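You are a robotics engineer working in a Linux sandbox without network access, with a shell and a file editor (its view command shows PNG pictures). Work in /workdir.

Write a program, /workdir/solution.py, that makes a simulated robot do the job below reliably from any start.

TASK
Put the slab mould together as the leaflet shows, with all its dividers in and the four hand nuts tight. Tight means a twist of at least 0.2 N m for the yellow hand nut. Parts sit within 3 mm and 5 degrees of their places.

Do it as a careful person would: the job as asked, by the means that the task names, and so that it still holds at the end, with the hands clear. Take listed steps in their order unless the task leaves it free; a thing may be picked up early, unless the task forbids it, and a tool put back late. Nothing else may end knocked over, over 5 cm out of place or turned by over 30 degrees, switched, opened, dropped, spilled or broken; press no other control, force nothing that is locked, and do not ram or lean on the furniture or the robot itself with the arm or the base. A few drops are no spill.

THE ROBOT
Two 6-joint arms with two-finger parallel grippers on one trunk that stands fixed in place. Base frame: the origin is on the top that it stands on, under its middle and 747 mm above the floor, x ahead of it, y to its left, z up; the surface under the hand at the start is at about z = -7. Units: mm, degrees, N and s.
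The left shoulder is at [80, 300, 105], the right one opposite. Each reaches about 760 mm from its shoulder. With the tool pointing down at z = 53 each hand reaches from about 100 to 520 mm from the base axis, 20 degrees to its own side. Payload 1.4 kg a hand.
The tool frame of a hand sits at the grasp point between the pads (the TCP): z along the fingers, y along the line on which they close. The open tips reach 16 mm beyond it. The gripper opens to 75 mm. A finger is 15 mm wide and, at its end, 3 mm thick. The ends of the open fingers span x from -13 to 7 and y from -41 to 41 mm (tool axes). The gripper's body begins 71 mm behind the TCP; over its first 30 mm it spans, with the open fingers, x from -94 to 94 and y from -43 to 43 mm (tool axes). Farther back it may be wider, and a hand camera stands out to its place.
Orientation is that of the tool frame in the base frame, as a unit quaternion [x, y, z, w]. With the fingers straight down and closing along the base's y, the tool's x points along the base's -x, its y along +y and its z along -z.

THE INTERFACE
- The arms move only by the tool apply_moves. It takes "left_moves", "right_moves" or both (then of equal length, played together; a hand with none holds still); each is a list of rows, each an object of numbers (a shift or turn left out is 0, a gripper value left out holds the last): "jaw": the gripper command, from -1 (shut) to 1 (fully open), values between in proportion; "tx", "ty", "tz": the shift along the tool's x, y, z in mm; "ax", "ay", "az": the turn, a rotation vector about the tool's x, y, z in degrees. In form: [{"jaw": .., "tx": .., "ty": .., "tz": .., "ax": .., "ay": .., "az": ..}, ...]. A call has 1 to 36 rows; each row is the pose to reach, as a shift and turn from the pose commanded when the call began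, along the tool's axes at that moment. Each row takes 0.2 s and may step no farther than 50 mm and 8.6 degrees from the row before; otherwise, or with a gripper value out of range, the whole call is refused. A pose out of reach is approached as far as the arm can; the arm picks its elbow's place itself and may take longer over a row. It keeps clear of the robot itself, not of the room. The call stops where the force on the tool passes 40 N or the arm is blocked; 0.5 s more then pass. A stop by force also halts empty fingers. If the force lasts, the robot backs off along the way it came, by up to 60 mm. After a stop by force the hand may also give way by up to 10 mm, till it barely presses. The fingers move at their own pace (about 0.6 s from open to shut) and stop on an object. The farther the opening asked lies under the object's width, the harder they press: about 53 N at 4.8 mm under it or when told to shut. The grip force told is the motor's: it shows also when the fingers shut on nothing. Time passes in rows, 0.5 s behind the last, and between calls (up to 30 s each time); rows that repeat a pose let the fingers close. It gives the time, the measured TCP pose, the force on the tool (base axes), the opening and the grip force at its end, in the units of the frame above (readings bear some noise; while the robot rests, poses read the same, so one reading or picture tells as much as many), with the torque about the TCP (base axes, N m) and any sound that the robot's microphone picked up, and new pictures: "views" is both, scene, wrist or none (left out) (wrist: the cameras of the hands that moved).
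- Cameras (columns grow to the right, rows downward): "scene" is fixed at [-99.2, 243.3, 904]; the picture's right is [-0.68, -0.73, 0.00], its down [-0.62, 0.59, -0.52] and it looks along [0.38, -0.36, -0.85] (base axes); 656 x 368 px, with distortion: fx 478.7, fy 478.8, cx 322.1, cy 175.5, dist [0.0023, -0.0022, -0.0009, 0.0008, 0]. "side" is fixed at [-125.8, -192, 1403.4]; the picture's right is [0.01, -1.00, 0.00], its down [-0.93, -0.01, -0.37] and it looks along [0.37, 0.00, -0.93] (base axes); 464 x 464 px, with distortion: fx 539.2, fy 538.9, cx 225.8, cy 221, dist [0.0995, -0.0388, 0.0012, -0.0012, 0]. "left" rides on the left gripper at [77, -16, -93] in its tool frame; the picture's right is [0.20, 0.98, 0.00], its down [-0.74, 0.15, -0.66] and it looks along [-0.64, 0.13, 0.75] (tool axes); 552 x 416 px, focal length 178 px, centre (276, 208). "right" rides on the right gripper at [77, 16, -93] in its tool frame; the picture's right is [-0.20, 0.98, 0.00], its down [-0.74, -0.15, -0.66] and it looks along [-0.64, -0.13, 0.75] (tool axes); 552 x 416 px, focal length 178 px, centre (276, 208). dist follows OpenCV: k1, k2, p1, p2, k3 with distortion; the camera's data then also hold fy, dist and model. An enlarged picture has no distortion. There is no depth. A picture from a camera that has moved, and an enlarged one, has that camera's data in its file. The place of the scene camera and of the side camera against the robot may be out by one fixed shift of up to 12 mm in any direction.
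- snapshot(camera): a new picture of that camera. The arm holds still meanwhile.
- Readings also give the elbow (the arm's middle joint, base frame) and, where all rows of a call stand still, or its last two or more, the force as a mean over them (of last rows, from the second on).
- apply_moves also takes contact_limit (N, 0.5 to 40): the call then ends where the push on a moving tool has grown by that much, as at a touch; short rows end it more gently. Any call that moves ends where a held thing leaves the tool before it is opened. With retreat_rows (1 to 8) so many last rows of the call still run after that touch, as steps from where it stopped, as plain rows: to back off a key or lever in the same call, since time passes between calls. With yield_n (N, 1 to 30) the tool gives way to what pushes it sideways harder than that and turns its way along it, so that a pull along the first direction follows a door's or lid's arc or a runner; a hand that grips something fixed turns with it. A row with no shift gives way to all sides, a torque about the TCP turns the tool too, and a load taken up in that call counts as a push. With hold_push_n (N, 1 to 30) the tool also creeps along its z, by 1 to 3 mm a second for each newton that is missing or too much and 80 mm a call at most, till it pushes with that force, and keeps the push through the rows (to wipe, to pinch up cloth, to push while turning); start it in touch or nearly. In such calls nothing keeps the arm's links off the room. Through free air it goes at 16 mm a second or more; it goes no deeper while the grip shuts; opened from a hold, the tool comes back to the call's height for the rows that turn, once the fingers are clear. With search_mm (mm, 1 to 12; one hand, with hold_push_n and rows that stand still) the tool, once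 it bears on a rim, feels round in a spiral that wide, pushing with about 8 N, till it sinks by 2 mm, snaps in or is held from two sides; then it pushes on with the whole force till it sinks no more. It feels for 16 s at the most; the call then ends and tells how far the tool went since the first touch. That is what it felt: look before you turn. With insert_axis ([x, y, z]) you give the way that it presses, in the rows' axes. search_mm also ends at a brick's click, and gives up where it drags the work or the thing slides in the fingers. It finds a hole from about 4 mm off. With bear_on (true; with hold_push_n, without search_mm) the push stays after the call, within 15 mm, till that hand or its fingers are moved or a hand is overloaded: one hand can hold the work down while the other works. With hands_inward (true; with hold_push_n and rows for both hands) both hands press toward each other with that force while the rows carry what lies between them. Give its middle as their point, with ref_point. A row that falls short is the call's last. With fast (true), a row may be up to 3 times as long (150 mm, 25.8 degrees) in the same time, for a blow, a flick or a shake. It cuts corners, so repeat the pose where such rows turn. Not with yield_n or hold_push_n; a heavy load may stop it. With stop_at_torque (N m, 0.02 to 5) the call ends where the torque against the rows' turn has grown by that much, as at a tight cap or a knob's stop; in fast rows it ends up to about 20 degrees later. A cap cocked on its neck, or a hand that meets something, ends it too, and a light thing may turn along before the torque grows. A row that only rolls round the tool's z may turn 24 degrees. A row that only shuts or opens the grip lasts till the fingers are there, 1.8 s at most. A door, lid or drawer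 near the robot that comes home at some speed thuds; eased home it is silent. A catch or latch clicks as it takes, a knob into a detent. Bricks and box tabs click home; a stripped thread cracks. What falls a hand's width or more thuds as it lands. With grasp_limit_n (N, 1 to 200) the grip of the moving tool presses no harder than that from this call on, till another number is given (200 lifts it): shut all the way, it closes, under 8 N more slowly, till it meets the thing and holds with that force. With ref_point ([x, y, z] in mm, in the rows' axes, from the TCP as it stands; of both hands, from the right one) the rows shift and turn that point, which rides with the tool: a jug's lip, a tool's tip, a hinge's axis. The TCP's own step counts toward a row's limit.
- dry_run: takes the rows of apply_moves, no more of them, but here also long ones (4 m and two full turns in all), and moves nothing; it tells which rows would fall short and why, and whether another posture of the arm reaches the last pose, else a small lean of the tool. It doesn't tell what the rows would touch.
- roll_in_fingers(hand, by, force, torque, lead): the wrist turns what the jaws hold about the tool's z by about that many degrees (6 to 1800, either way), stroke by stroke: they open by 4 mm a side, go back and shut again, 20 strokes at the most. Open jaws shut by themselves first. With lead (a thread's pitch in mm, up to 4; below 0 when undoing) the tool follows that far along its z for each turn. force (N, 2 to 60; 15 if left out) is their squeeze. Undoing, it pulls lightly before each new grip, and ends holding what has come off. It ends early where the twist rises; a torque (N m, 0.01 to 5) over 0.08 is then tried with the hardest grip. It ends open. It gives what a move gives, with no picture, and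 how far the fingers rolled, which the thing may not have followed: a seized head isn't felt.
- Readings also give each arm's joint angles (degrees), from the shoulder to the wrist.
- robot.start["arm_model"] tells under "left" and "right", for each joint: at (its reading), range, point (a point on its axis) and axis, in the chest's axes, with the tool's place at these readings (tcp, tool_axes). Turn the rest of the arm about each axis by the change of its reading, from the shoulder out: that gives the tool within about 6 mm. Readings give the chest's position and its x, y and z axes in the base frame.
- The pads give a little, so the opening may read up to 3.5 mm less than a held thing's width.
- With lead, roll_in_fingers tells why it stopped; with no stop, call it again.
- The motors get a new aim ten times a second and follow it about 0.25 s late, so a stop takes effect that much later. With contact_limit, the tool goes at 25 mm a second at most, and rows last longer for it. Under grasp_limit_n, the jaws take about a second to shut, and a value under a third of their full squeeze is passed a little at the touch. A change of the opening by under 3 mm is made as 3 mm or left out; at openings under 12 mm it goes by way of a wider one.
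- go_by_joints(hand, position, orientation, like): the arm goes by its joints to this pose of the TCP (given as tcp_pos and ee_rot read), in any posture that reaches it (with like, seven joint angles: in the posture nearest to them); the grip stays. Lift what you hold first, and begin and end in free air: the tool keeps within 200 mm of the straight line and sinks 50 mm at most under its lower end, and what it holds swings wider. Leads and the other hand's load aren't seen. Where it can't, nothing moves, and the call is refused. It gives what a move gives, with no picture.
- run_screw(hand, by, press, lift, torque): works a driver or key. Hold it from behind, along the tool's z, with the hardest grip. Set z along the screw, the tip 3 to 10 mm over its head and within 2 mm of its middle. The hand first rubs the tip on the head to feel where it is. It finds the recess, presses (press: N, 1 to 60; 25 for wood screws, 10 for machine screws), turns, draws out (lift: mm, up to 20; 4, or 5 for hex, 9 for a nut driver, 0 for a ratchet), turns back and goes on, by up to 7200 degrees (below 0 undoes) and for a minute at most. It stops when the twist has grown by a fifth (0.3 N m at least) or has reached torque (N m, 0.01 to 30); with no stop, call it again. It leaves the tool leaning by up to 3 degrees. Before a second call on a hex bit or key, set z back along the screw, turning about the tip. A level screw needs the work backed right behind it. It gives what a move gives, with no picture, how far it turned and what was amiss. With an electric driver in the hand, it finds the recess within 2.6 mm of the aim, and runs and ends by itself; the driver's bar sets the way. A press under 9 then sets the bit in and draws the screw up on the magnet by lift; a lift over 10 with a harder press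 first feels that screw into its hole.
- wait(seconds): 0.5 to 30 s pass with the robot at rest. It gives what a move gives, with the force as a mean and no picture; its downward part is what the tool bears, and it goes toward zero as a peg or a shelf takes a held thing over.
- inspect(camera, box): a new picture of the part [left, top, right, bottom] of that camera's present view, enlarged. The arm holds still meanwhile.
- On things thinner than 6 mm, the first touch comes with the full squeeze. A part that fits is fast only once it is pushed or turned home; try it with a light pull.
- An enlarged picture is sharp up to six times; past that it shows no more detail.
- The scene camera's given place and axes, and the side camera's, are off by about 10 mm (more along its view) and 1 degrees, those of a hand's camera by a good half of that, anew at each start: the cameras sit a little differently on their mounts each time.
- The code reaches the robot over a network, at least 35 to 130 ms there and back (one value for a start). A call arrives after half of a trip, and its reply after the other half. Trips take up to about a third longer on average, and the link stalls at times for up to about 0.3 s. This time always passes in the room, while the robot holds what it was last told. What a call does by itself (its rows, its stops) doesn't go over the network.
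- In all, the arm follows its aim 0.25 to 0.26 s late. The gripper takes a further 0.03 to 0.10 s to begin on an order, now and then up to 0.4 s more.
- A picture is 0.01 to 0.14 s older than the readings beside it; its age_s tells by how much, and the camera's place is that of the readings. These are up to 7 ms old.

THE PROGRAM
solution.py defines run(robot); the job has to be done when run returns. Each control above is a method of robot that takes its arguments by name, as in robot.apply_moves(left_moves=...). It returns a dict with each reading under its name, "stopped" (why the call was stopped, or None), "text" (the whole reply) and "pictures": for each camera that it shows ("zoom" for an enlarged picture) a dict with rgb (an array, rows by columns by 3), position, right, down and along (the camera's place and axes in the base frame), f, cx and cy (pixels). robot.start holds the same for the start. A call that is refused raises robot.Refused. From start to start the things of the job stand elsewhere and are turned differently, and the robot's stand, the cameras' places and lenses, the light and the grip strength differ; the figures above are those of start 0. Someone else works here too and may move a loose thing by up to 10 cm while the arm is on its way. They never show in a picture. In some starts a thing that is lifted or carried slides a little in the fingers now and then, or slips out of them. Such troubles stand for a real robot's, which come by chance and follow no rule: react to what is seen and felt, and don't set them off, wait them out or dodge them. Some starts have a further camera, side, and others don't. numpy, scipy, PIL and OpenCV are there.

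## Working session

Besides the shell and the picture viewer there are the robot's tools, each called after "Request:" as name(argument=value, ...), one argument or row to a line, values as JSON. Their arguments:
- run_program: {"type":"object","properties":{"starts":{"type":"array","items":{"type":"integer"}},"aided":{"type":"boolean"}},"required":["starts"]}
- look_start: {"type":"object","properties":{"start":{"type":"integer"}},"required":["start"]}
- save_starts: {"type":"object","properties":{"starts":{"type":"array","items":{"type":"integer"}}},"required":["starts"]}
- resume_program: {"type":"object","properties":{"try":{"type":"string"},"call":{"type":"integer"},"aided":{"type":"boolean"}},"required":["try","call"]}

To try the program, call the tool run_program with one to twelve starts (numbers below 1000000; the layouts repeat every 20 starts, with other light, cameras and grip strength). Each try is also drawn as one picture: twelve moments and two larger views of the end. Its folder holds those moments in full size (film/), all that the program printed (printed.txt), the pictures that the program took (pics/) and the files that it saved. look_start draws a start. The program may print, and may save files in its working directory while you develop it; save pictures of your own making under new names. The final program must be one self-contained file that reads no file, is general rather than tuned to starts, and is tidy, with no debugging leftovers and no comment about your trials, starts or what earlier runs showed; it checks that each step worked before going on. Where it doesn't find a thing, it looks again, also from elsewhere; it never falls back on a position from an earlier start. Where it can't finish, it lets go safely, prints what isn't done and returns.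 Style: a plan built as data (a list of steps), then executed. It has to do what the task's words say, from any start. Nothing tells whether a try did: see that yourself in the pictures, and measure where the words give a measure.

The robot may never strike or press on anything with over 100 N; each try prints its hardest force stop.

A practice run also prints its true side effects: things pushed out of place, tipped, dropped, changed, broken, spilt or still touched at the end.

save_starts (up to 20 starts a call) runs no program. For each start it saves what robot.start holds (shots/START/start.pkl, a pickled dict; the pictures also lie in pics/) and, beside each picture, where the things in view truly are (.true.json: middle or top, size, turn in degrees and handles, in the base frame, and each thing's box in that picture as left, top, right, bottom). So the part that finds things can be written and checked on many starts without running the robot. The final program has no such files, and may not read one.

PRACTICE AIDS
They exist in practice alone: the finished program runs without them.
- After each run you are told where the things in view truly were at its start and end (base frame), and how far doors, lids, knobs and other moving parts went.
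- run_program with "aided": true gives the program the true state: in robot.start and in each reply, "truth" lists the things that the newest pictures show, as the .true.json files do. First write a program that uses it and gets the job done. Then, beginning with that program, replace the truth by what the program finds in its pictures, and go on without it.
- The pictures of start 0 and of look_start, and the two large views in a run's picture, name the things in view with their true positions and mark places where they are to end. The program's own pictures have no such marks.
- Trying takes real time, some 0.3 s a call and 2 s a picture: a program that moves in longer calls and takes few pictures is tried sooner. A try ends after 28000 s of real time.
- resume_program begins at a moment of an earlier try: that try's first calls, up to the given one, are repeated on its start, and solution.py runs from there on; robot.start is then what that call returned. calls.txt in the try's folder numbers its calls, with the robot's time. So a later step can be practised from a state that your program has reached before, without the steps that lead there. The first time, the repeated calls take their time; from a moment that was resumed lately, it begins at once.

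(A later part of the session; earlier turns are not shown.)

View /workdir/tmp/c.png

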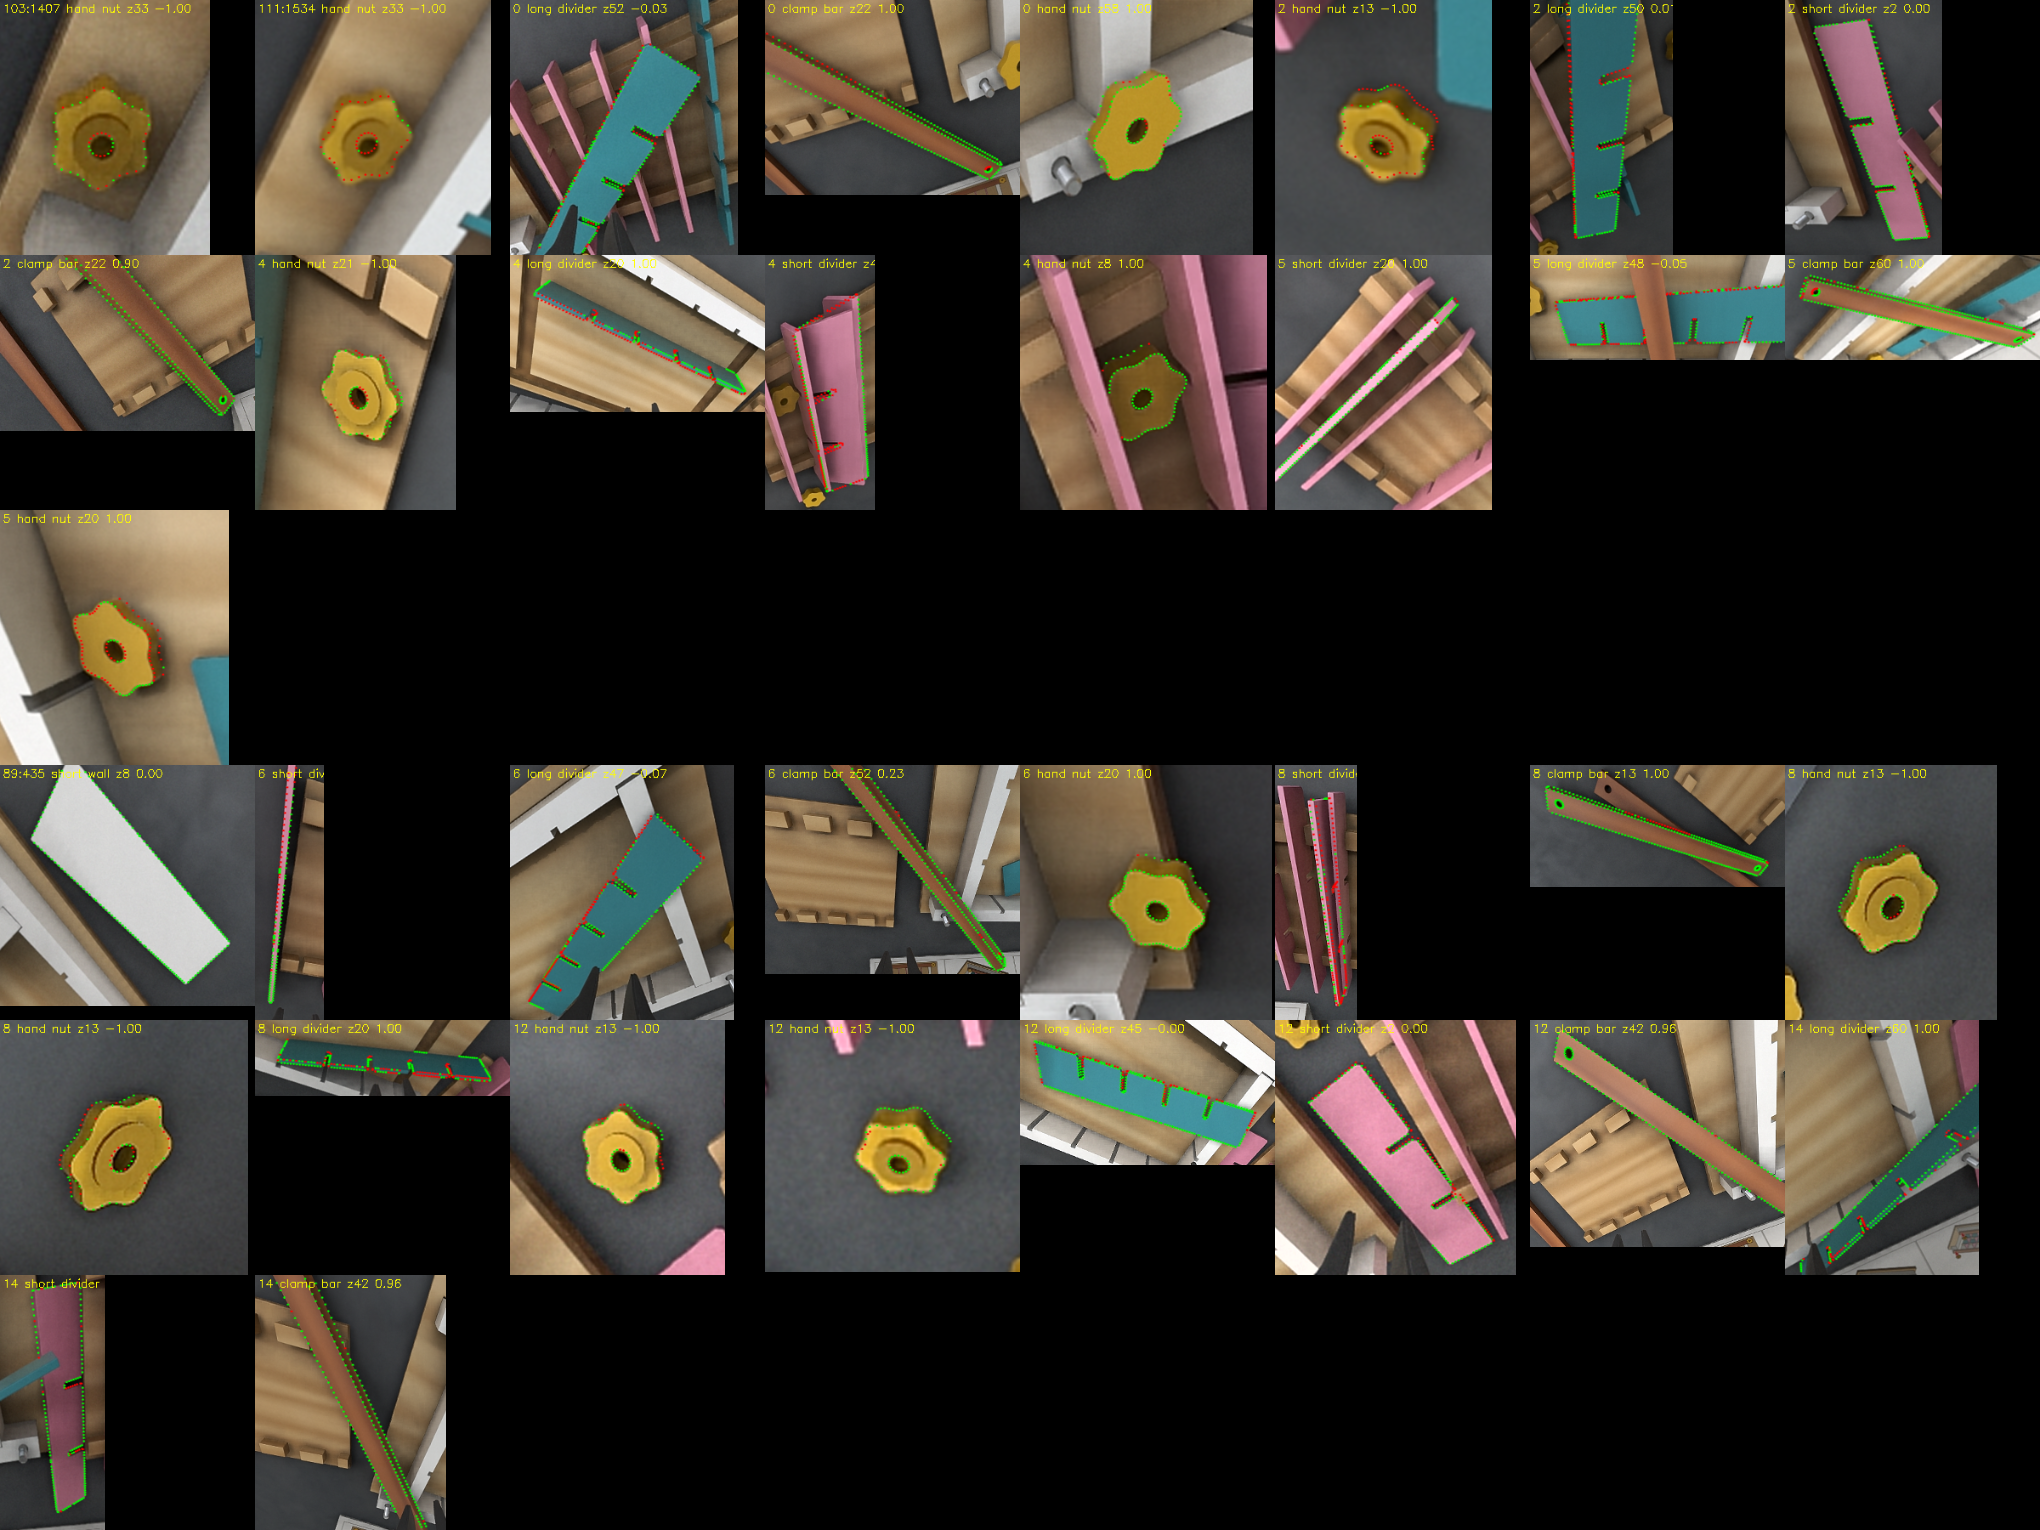

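```bash
cd /workdir && wc -l src/* && cat src/a_head.py src/b_shapes.py src/c_vision.py
```

```text
    88 src/a_head.py
   150 src/b_shapes.py
   191 src/c_vision.py
   439 src/d_arm.py
   182 src/e_survey.py
   285 src/f_detect.py
   155 src/f_fallen.py
   230 src/g_plan.py
   256 src/h_bench.py
   228 src/i_handle.py
   196 src/i_pass.py
   187 src/j_nuts.py
    80 src/k_run.py
  2667 total
"""Put the slab mould together: walls, dividers, clamp bars and hand nuts, in the leaflet's order."""
import contextlib
import copy
import functools
import itertools
from collections import Counter, namedtuple

import cv2
import numpy as np
from scipy import ndimage
from scipy.spatial.transform import Rotation

inv = np.linalg.inv
norm = np.linalg.norm


class Trouble(Exception):
    """A step did not work out; the plan may try it again."""


class Slipped(Trouble):
    """The fingers have lost their hold."""


# ---------------------------------------------------------------- rigid motions (mm, degrees)

HERE = np.eye(4)


def rot(vector):
    return cv2.Rodrigues(np.radians(np.asarray(vector, float)))[0]


def rotvec(R):
    return Rotation.from_matrix(R[:3, :3]).as_rotvec(degrees=True)


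def pose(R=None, p=(0, 0, 0)):
    T = np.eye(4)
    if R is not None:
        T[:3, :3] = R
    T[:3, 3] = p
    return T


def shift(x=0.0, y=0.0, z=0.0):
    return pose(p=(x, y, z))


def turn(x=0.0, y=0.0, z=0.0):
    return pose(rot((x, y, z)))


def twist(d):
    return pose(rot(d[3:6]), d[:3])


def untwist(T):
    return np.r_[T[:3, 3], rotvec(T)]


def apply(T, points):
    return np.asarray(points, float) @ T[:3, :3].T + T[:3, 3]


def adjoint(T):
    """Carries a small twist from frame T into the frame in which T is given."""
    A = np.zeros((6, 6))
    A[:3, :3] = A[3:, 3:] = T[:3, :3]
    A[:3, 3:] = np.radians(np.cross(T[:3, 3], T[:3, :3].T).T)
    return A


def spread(*sigmas):
    return np.diag(np.square(np.asarray(sigmas, float)))


def carried(T, cov):
    A = adjoint(T)
    return A @ cov @ A.T


def yaw_of(T):
    return np.degrees(np.arctan2(T[1, 0], T[0, 0]))


def wrap(angle, period=360.0):
    return (angle + period / 2) % period - period / 2


# ---------------------------------------------------------------- the parts

class Shape:
    """A union of boxes, with sample points along its convex edges.

    Each sample has a point, a tangent and the normals of the two faces that meet there.
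    A shape without a material only hides things and stands in the way.
    """

    def __init__(self, material, boxes, holes=(), step=4.0):
        self.material = material
        self.is_nut = material == "yellow"
        self.boxes = np.sort(np.array(boxes, float), axis=2)
        self.low, self.high = self.boxes[:, :, 0].min(0), self.boxes[:, :, 1].max(0)
        samples = list(self._box_edges(step)) if material else []
        for x, y, z, radius in holes:
            for a in np.radians(np.arange(0, 360, 22.5)):
                out = np.array([np.cos(a), np.sin(a), 0])
                samples.append(((x, y, z) + radius * out, (-out[1], out[0], 0), (0, 0, 1), -out))
        self.samples = np.array(samples, float)

    def _box_edges(self, step):
        cuts = [np.unique(self.boxes[:, a].round(6)) for a in range(3)]
        cells = np.stack(np.meshgrid(*[(c[1:] + c[:-1]) / 2 for c in cuts], indexing="ij"), -1)[..., None, :]
        solid = np.pad(((cells > self.boxes[:, :, 0]) & (cells < self.boxes[:, :, 1])).all(-1).any(-1), 1)
        axes = np.eye(3)
        for a, b, c in ((0, 1, 2), (1, 2, 0), (2, 0, 1)):
            turned = solid.transpose(a, b, c)
            for i, j, k in np.ndindex(len(cuts[a]) - 1, len(cuts[b]), len(cuts[c])):
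                around = turned[i + 1, j:j + 2, k:k + 2]
                if around.sum() != 1:
                    continue
                u, v = np.argwhere(around)[0]
                start, end = cuts[a][i:i + 2]
                count = max(2, round((end - start) / step))
                for t in np.linspace(start, end, count + 2)[1:-1]:
                    point = t * axes[a] + cuts[b][j] * axes[b] + cuts[c][k] * axes[c]
                    yield point, axes[a], (1 - 2 * u) * axes[b], (1 - 2 * v) * axes[c]

    def moved(self, T):
        """This shape after a shift and some quarter turns."""
        shape = copy.copy(self)
        shape.boxes = np.sort(apply(T, self.boxes.swapaxes(1, 2)).swapaxes(1, 2), axis=2)
        shape.low, shape.high = np.sort(apply(T, [self.low, self.high]), axis=0)
        shape.samples = self.samples @ T[:3, :3].T
        shape.samples[:, 0] += T[:3, 3]
        return shape

    def hides(self, eye, points):
        """Which of the points lie behind this shape, seen from the eye (all in its own frame)."""
        ray = points - eye
        ray = 1 / np.where(np.abs(ray) < 1e-9, 1e-9, ray)

        def crossed(low, high, rays):
            a, b = (low - eye) * rays, (high - eye) * rays
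            enter, leave = np.minimum(a, b).max(-1), np.maximum(a, b).min(-1)
            return (enter < leave) & (enter < 1) & (leave > 0)

        hit = crossed(self.low, self.high, ray)
        if len(self.boxes) > 1:
            hit[hit] = crossed(self.boxes[:, :, 0], self.boxes[:, :, 1], ray[hit, None]).any(1)
        return hit


def strip(material, length, thickness, height, cuts=(), holes=(), step=4.0):
    """A bar along x, standing on z = 0. A cut (middle, width, y span, z span) says what is left at +-middle."""
    whole = [(-thickness / 2, thickness / 2), (0, height)]
    boxes, x = [], -length / 2
    for middle, width, *left in sorted((s * c[0], *c[1:]) for c in cuts for s in (1, -1)):
        boxes += [[(x, middle - width / 2), *whole], [(middle - width / 2, middle + width / 2), *left]]
        x = middle + width / 2
    return Shape(material, boxes + [[(x, length / 2), *whole]], holes, step)


# Heights are counted from the table; the mould's frame has x along its long walls.
PLATE_TOP, GROOVE_FLOOR, STUD_TOP, RACK_FLOOR, RACK_TOP = 20.0, 12.0, 81.0, 8.0, 24.0
WALL_TOP = GROOVE_FLOOR + 48
BAR_TOP = WALL_TOP + 12
THREAD_START = 6.0
LEAFLET_HALF, LEAFLET_SLOPE, LEAFLET_TOP = 215.0, 1.7, 270.0
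STUDS = [(x, y) for x in (139, -139) for y in (86.5, -86.5)]


def plate_shape():
    top = (GROOVE_FLOOR, PLATE_TOP)
    boxes = [[(-162, 162), (-106, 106), (3, GROOVE_FLOOR)], [(-107.5, 107.5), (-78.5, 78.5), top]]
    for s in (1, -1):
        boxes += [[(s * 123.5, s * 151.5), (-78.5, 78.5), top], [(s * 151.5, s * 162), (-94.5, 94.5), top],
                  [(-162, 162), (s * 94.5, s * 106), top]]
    return Shape("wood", boxes)


def nut_shape():
    """A six-lobed knob on a round boss, with a lobe on its x axis."""
    shape = Shape("yellow", [[(-10.5, 10.5), (-4, 4), (3, 13)], [(-7.8, 7.8), (-10.5, 10.5), (3, 13)]])
    a = np.radians(np.arange(0, 360, 5))
    lobes = 12.7 + 1.22 * np.cos(6 * a)
    up = np.tile((0.0, 0.0, 1.0), (len(a), 1))
    rims = []
    for radius, z, facing, outward, stride in ((lobes, 13, 1, 1, 1), (3.2, 13, 1, -1, 4),
                                               (lobes, 3, -1, 1, 2), (3.2, 0.5, -1, -1, 4)):
        rim = np.c_[radius * np.cos(a), radius * np.sin(a), 0 * a]
        along = np.roll(rim, -1, 0) - np.roll(rim, 1, 0)
        along /= norm(along, axis=1, keepdims=True)
        rims.append(np.stack([rim + z * up, along, facing * up, outward * np.cross(along, up)], 1)[::stride])
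    shape.samples = np.concatenate(rims)
    shape.low, shape.high = np.array([-13.7, -12.5, 0]), np.array([13.7, 12.5, 13])
    return shape


def hand_boxes(opening, side):
    """The fingers, the gripper's body and its camera, in the tool's frame."""
    boxes = [[(-94, 12), (-46, 46), (-101, -63)], [(-78, -10), (-34, 34), (-200, -101)]]
    for s in (1, -1):
        for back, thickness, span in ((-14, 4, (2, 16)), (-24, 6, (-10, 2)), (-33, 11, (-22, -10)),
                                      (-42, 16, (-34, -22)), (-54, 22, (-48, -34)), (-80, 23, (-71, -48))):
            boxes.append([(back, 8.5), sorted((s * opening / 2, s * (opening / 2 + thickness))), span])
    return np.array(boxes + [[(68, 96), (-16 * side - 16, -16 * side + 16), (-112, -80)]], float)


PLATE = plate_shape()
STUD_SET = Shape(None, [[(x - 3.3, x + 3.3), (y - 3.3, y + 3.3), (GROOVE_FLOOR, STUD_TOP)] for x, y in STUDS])
LONG_WALL = strip("white", 302, 15, 48, [(x, w, (-7.5, 3.5), (0, 48)) for x, w in ((22, 5), (66, 5), (115.5, 16))],
                  [(x, 0, 48, 3.8) for x in (139, -139)])
SHORT_WALL = strip("white", 164, 15, 48, [(27, 5, (-7.5, 3.5), (0, 48))], step=3)
LONG_DIVIDER = strip("teal", 222, 4, 40, [(x, 5, (-2, 2), (0, 19.5)) for x in (22, 66)], step=3)
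SHORT_DIVIDER = strip("pink", 164, 4, 40, [(27, 5, (-2, 2), (20.5, 40))], step=3)
CLAMP_BAR = strip("rust", 302, 22, 12, holes=[(x, 0, 12, 3.8) for x in (139, -139)])
NUT = nut_shape()
LEAFLET = Shape("white", [[(0, 310), (-LEAFLET_HALF, LEAFLET_HALF), (-3, 0)]], step=6)

# seats: where such parts belong in the mould; entry: the height at which they begin to go in;
# levels: what they may stand on while loose; period: the turn after which they look the same;
# holds: where along them the fingers may take them; tips: how high above their foot the fingertips then are.
Kind = namedtuple("Kind", "name shape seats entry levels period holds tips")
KINDS = {kind.name: kind for kind in (
    Kind("long wall", LONG_WALL, [turn(z=a) @ shift(0, -86.5, GROOVE_FLOOR) for a in (0, 180)],
         STUD_TOP, (0, RACK_FLOOR), 360, (0, 44, -44), 25),
    Kind("short wall", SHORT_WALL, [turn(z=a) @ shift(0, -115.5, GROOVE_FLOOR) for a in (90, -90)],
         WALL_TOP, (0, RACK_FLOOR), 360, (0, 45), 25),
    Kind("long divider", LONG_DIVIDER, [shift(0, y, PLATE_TOP) for y in (27, -27)],
         WALL_TOP, (RACK_FLOOR,), 180, (0, 44, -44), 21),
    Kind("short divider", SHORT_DIVIDER, [shift(x, 0, PLATE_TOP) @ turn(z=90) for x in (22, -22, 66, -66)],
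         WALL_TOP, (RACK_FLOOR,), 180, (2, -3, -50, 50), 22),
    Kind("clamp bar", CLAMP_BAR, [shift(0, y, WALL_TOP) for y in (86.5, -86.5)],
         STUD_TOP, (0,), 180, (0, 35, -35, 70, -70), 1.5),
    Kind("hand nut", NUT, [shift(x, y, BAR_TOP) for x, y in STUDS], STUD_TOP, (0,), 60, (0,), 1.5),
)}


# ---------------------------------------------------------------- pictures and edge fitting

GREY = np.array([0.30, 0.59, 0.11])
# For each material, the mix of red, green and blue in which it outshines what lies around it.
CONTRAST = {
    "wood": (1.0, 0.0, -0.75),
    "white": (-0.2, 0.2, 1.0),
    "teal": (-1.0, 0.5, 0.5),
    "pink": (0.7, -1.4, 0.7),
    "rust": (1.2, -1.5, 0.3),
    "yellow": (0.0, 1.0, -1.0),
}

Body = namedtuple("Body", "shape pose")
Fit = namedtuple("Fit", "pose cov support count")


class View:
    """A picture, with the pose of its camera in the frame in which things are to be fitted."""

    def __init__(self, picture):
        self.rgb = np.array(picture["rgb"], np.float32)
        self.f = float(picture["f"])
        self.centre = np.array([picture["cx"], picture["cy"]], float) - 0.5
        self.size = np.array(self.rgb.shape[1::-1])
        u, _, vt = np.linalg.svd(np.array([picture[k] for k in ("right", "down", "along")], float).T)
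        self.pose = pose(u @ vt, picture["position"])
        self.screens = []

    def pixels(self, points):
        """Pixels of points given in the camera's frame."""
        return points[..., :2] / np.maximum(points[..., 2:], 1.0) * self.f + self.centre

    def project(self, points):
        return self.pixels(apply(inv(self.pose), points))

    def shows(self, pixels, margin=3):
        return ((pixels >= margin) & (pixels <= self.size - 1 - margin)).all(-1)

    def rays(self, pixels):
        flat = (np.asarray(pixels, float) - self.centre) / self.f
        return np.concatenate([flat, np.ones_like(flat[..., :1])], -1) @ self.pose[:3, :3].T

    def on_level(self, pixels, z):
        rays = self.rays(pixels)
        return self.pose[:3, 3] + rays * (z - self.pose[2, 3]) / np.minimum(rays[..., 2:], -1e-3)

    def colours(self, pixels):
        grid = np.asarray(pixels, np.float32)
        taken = cv2.remap(self.rgb, grid.reshape(len(grid), -1, 2), None, cv2.INTER_LINEAR,
                          borderMode=cv2.BORDER_REPLICATE)
        return taken.reshape(grid.shape[:-1] + (3,))


def unhidden(eye, points, bodies):
    free = np.ones(len(points), bool)
    for body in bodies:
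        back = inv(body.pose)
        free[free] = ~body.shape.hides(apply(back, eye), apply(back, points[free]))
    return free


class Edges:
    """The visible edge samples of some bodies in one view, and the picture's profile across each."""

    def __init__(self, view, bodies, X, stride=1):
        self.view = view
        self.to_camera = inv(view.pose)
        C = self.to_camera @ X
        eye = inv(C)[:3, 3]
        samples = np.concatenate([b.shape.samples[::stride] @ b.pose[:3, :3].T for b in bodies])
        owner = np.concatenate([np.full(len(b.shape.samples[::stride]), i) for i, b in enumerate(bodies)])
        samples[:, 0] += np.array([b.pose[:3, 3] for b in bodies])[owner]
        sight = eye - samples[:, 0]
        facing = np.einsum("nij,nj->ni", samples[:, 2:], sight / norm(sight, axis=1, keepdims=True))
        local = apply(C, samples[:, 0])
        keep = (local[:, 2] > 15) & view.shows(view.pixels(local)) & (facing.max(1) > 0.1)
        lifted = samples[keep, 0] + 0.03 * (samples[keep, 2] + samples[keep, 3])
        screens = [Body(s.shape, inv(X) @ s.pose) for s in view.screens]
        keep[keep] = unhidden(eye, lifted, screens + list(bodies))
        samples, facing, local, owner = samples[keep], facing[keep], local[keep], owner[keep]

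        pixels = view.pixels(local)
        along = view.pixels(local + 0.1 * samples[:, 1] @ C[:3, :3].T) - pixels
        along /= norm(along, axis=1, keepdims=True) + 1e-12
        across = along[:, ::-1] * (1, -1)
        # On an outline the part outshines its ground. Where both faces show, the upper one is the brighter,
        # except on a nut, which is small enough to lie in the hand's shadow.
        crease = facing.min(1) > 0.04
        height = samples[:, 2:] @ X[2, :3]
        bright = np.where(crease, height.argmax(1), facing.argmax(1))
        inward = -samples[np.arange(len(samples)), 3 - bright]
        side = ((view.pixels(local + 0.1 * inward @ C[:3, :3].T) - pixels) * across).sum(1)
        usable = ~crease | (height.max(1) > 0.85)
        mix = np.where(crease[:, None], GREY, np.array([CONTRAST[b.shape.material] for b in bodies])[owner])
        self.points, self.owner, self.mix = samples[usable, 0], owner[usable], mix[usable]
        self.either_way = (crease & np.array([b.shape.is_nut for b in bodies])[owner])[usable]
        self.pixels, self.along = pixels[usable], along[usable]
        self.across = (across * np.where(side < 0, -1, 1)[:, None])[usable]

    def offsets(self, X):
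        """How far each sample moves across its edge under pose X, and the slope of that by a twist."""
        C = self.to_camera @ X
        local = apply(C, self.points)
        moved = ((self.view.pixels(local) - self.pixels) * self.across).sum(1)
        depth = np.maximum(local[:, 2:], 1.0)
        slope = np.c_[self.across, -(self.across * local[:, :2] / depth).sum(1)] * self.view.f / depth @ C[:3, :3]
        return moved, np.c_[slope, np.radians(np.cross(self.points, slope))]

    def candidates(self, reach, count=4):
        """The places and strengths of the best steps of the right sign across each sample."""
        steps = np.arange(-reach - 2, reach + 2.1, 0.5)
        grid = (self.pixels[:, None, None] + self.across[:, None, None] * steps[:, None]
                + self.along[:, None, None] * np.array([-1.0, 0.0, 1.0])[:, None, None])
        profile = self.view.colours(grid).mean(1)
        rise = (profile[:, 4:] + profile[:, 3:-1] - profile[:, 1:-3] - profile[:, :-4]) / 3
        signed = np.einsum("nkc,nc->nk", rise, self.mix)[:, 1:-1]
        signed[self.either_way] = np.abs(signed[self.either_way])
        size = norm(rise, axis=2)
        before, at, after = size[:, :-2], size[:, 1:-1], size[:, 2:]
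        peak = (at >= before) & (at > after) & (signed > 1.5) & (at > 5) & self.view.shows(grid[:, 1, 3:-3], 1)
        strength = np.where(peak, signed / (np.abs(signed) + 4), 0)
        place = steps[3:-3] + 0.25 * (before - after) / np.minimum(before - 2 * at + after, -1e-6)
        best = np.argsort(-strength, axis=1)[:, :count]
        strength = np.take_along_axis(strength, best, 1)
        return np.where(strength > 0, np.take_along_axis(place, best, 1), 1e3), strength


def nearest_steps(places, strengths, moved, width):
    """Residual and robust weight of the step that suits each sample best."""
    gap = places - moved[..., None]
    weight = strengths / (1 + (gap / width) ** 2) ** 2
    best = weight.argmax(-1)[..., None]
    return np.take_along_axis(gap, best, -1)[..., 0], np.take_along_axis(weight, best, -1)[..., 0]


def search_pose(views, bodies, X, cov, tries=60):
    """Many guesses round X slide onto the pictures' edges; the best supported one wins."""
    found = []
    for view in views:
        edges = Edges(view, bodies, X, stride=1 + sum(len(b.shape.samples) for b in bodies) // 900)
        if len(edges.points) >= 8:
            J = edges.offsets(X)[1]
            sigma = np.percentile(np.sqrt(np.einsum("ni,ij,nj->n", J, cov, J)), 80)
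            found.append((J, np.full(len(J), sigma), *edges.candidates(int(np.clip(3 * sigma, 4, 45)), 5)))
    if not found:
        return X
    J, sigmas, places, strengths = map(np.concatenate, zip(*found))
    stiffness = inv(cov)
    d = np.random.default_rng(0).normal(size=(tries, 6)) @ np.linalg.cholesky(cov).T * 1.2
    d[0] = 0
    for width in np.geomspace(np.maximum(2.0, 0.9 * sigmas), 1.5, 8):
        gap, weight = nearest_steps(places, strengths, d @ J.T, width[:, None])
        weight = weight / width ** 2
        H = (weight[:, None] * J.T) @ J + stiffness
        d = d + np.linalg.solve(H, ((weight * gap) @ J - d @ stiffness)[..., None])[..., 0]
    score = nearest_steps(places, strengths, d @ J.T, 1.5)[1].sum(1) - 0.3 * ((d @ stiffness) * d).sum(1)
    return X @ twist(d[score.argmax()])


def fit_pose(views, bodies, guess, cov, search=1):
    """The pose that lays the bodies' edges on those in the views, starting from an uncertain guess.

    The rough search for it uses so many of the first views.
    """
    X = guess
    if search:
        X = search_pose(views[:search], bodies, X, cov)
        X = search_pose(views[:search], bodies, X, cov / 4, tries=20)
    H = stiffness = inv(cov)
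    for reach, widths in ((5, (3.0, 2.0, 1.5)), (3, (1.5, 1.0, 1.0))):
        sets = [e for e in (Edges(v, bodies, X) for v in views) if len(e.points)]
        if not sets:
            return Fit(guess, cov, 0.0, 0)
        places, strengths = map(np.concatenate, zip(*[e.candidates(reach, 2) for e in sets]))
        for width in widths:
            moved, J = map(np.concatenate, zip(*[e.offsets(X) for e in sets]))
            gap, weight = nearest_steps(places, strengths, moved, width)
            H = J.T @ (J * weight[:, None]) + stiffness
            X = X @ twist(np.linalg.solve(H, J.T @ (weight * gap) - stiffness @ untwist(inv(guess) @ X)))
    found = np.abs(gap) < 0.8
    return Fit(X, inv(H), float(found.mean()), int(found.sum()))


def fit_lengthwise(views, bodies, guess, cov, search=1):
    """Like fit_pose, but a long part is also tried farther along itself, where its long edges fit just as well."""
    slides = [0] if bodies[0].shape.is_nut else range(-108, 109, 12)
    fits = [fit_pose(views, bodies, guess @ shift(x), cov, search) for x in slides]
    return max(fits, key=lambda fit: fit.count * fit.support ** 2 * (1 + 0.2 * (norm((fit.pose - guess)[:3, 3]) < 7)))
```

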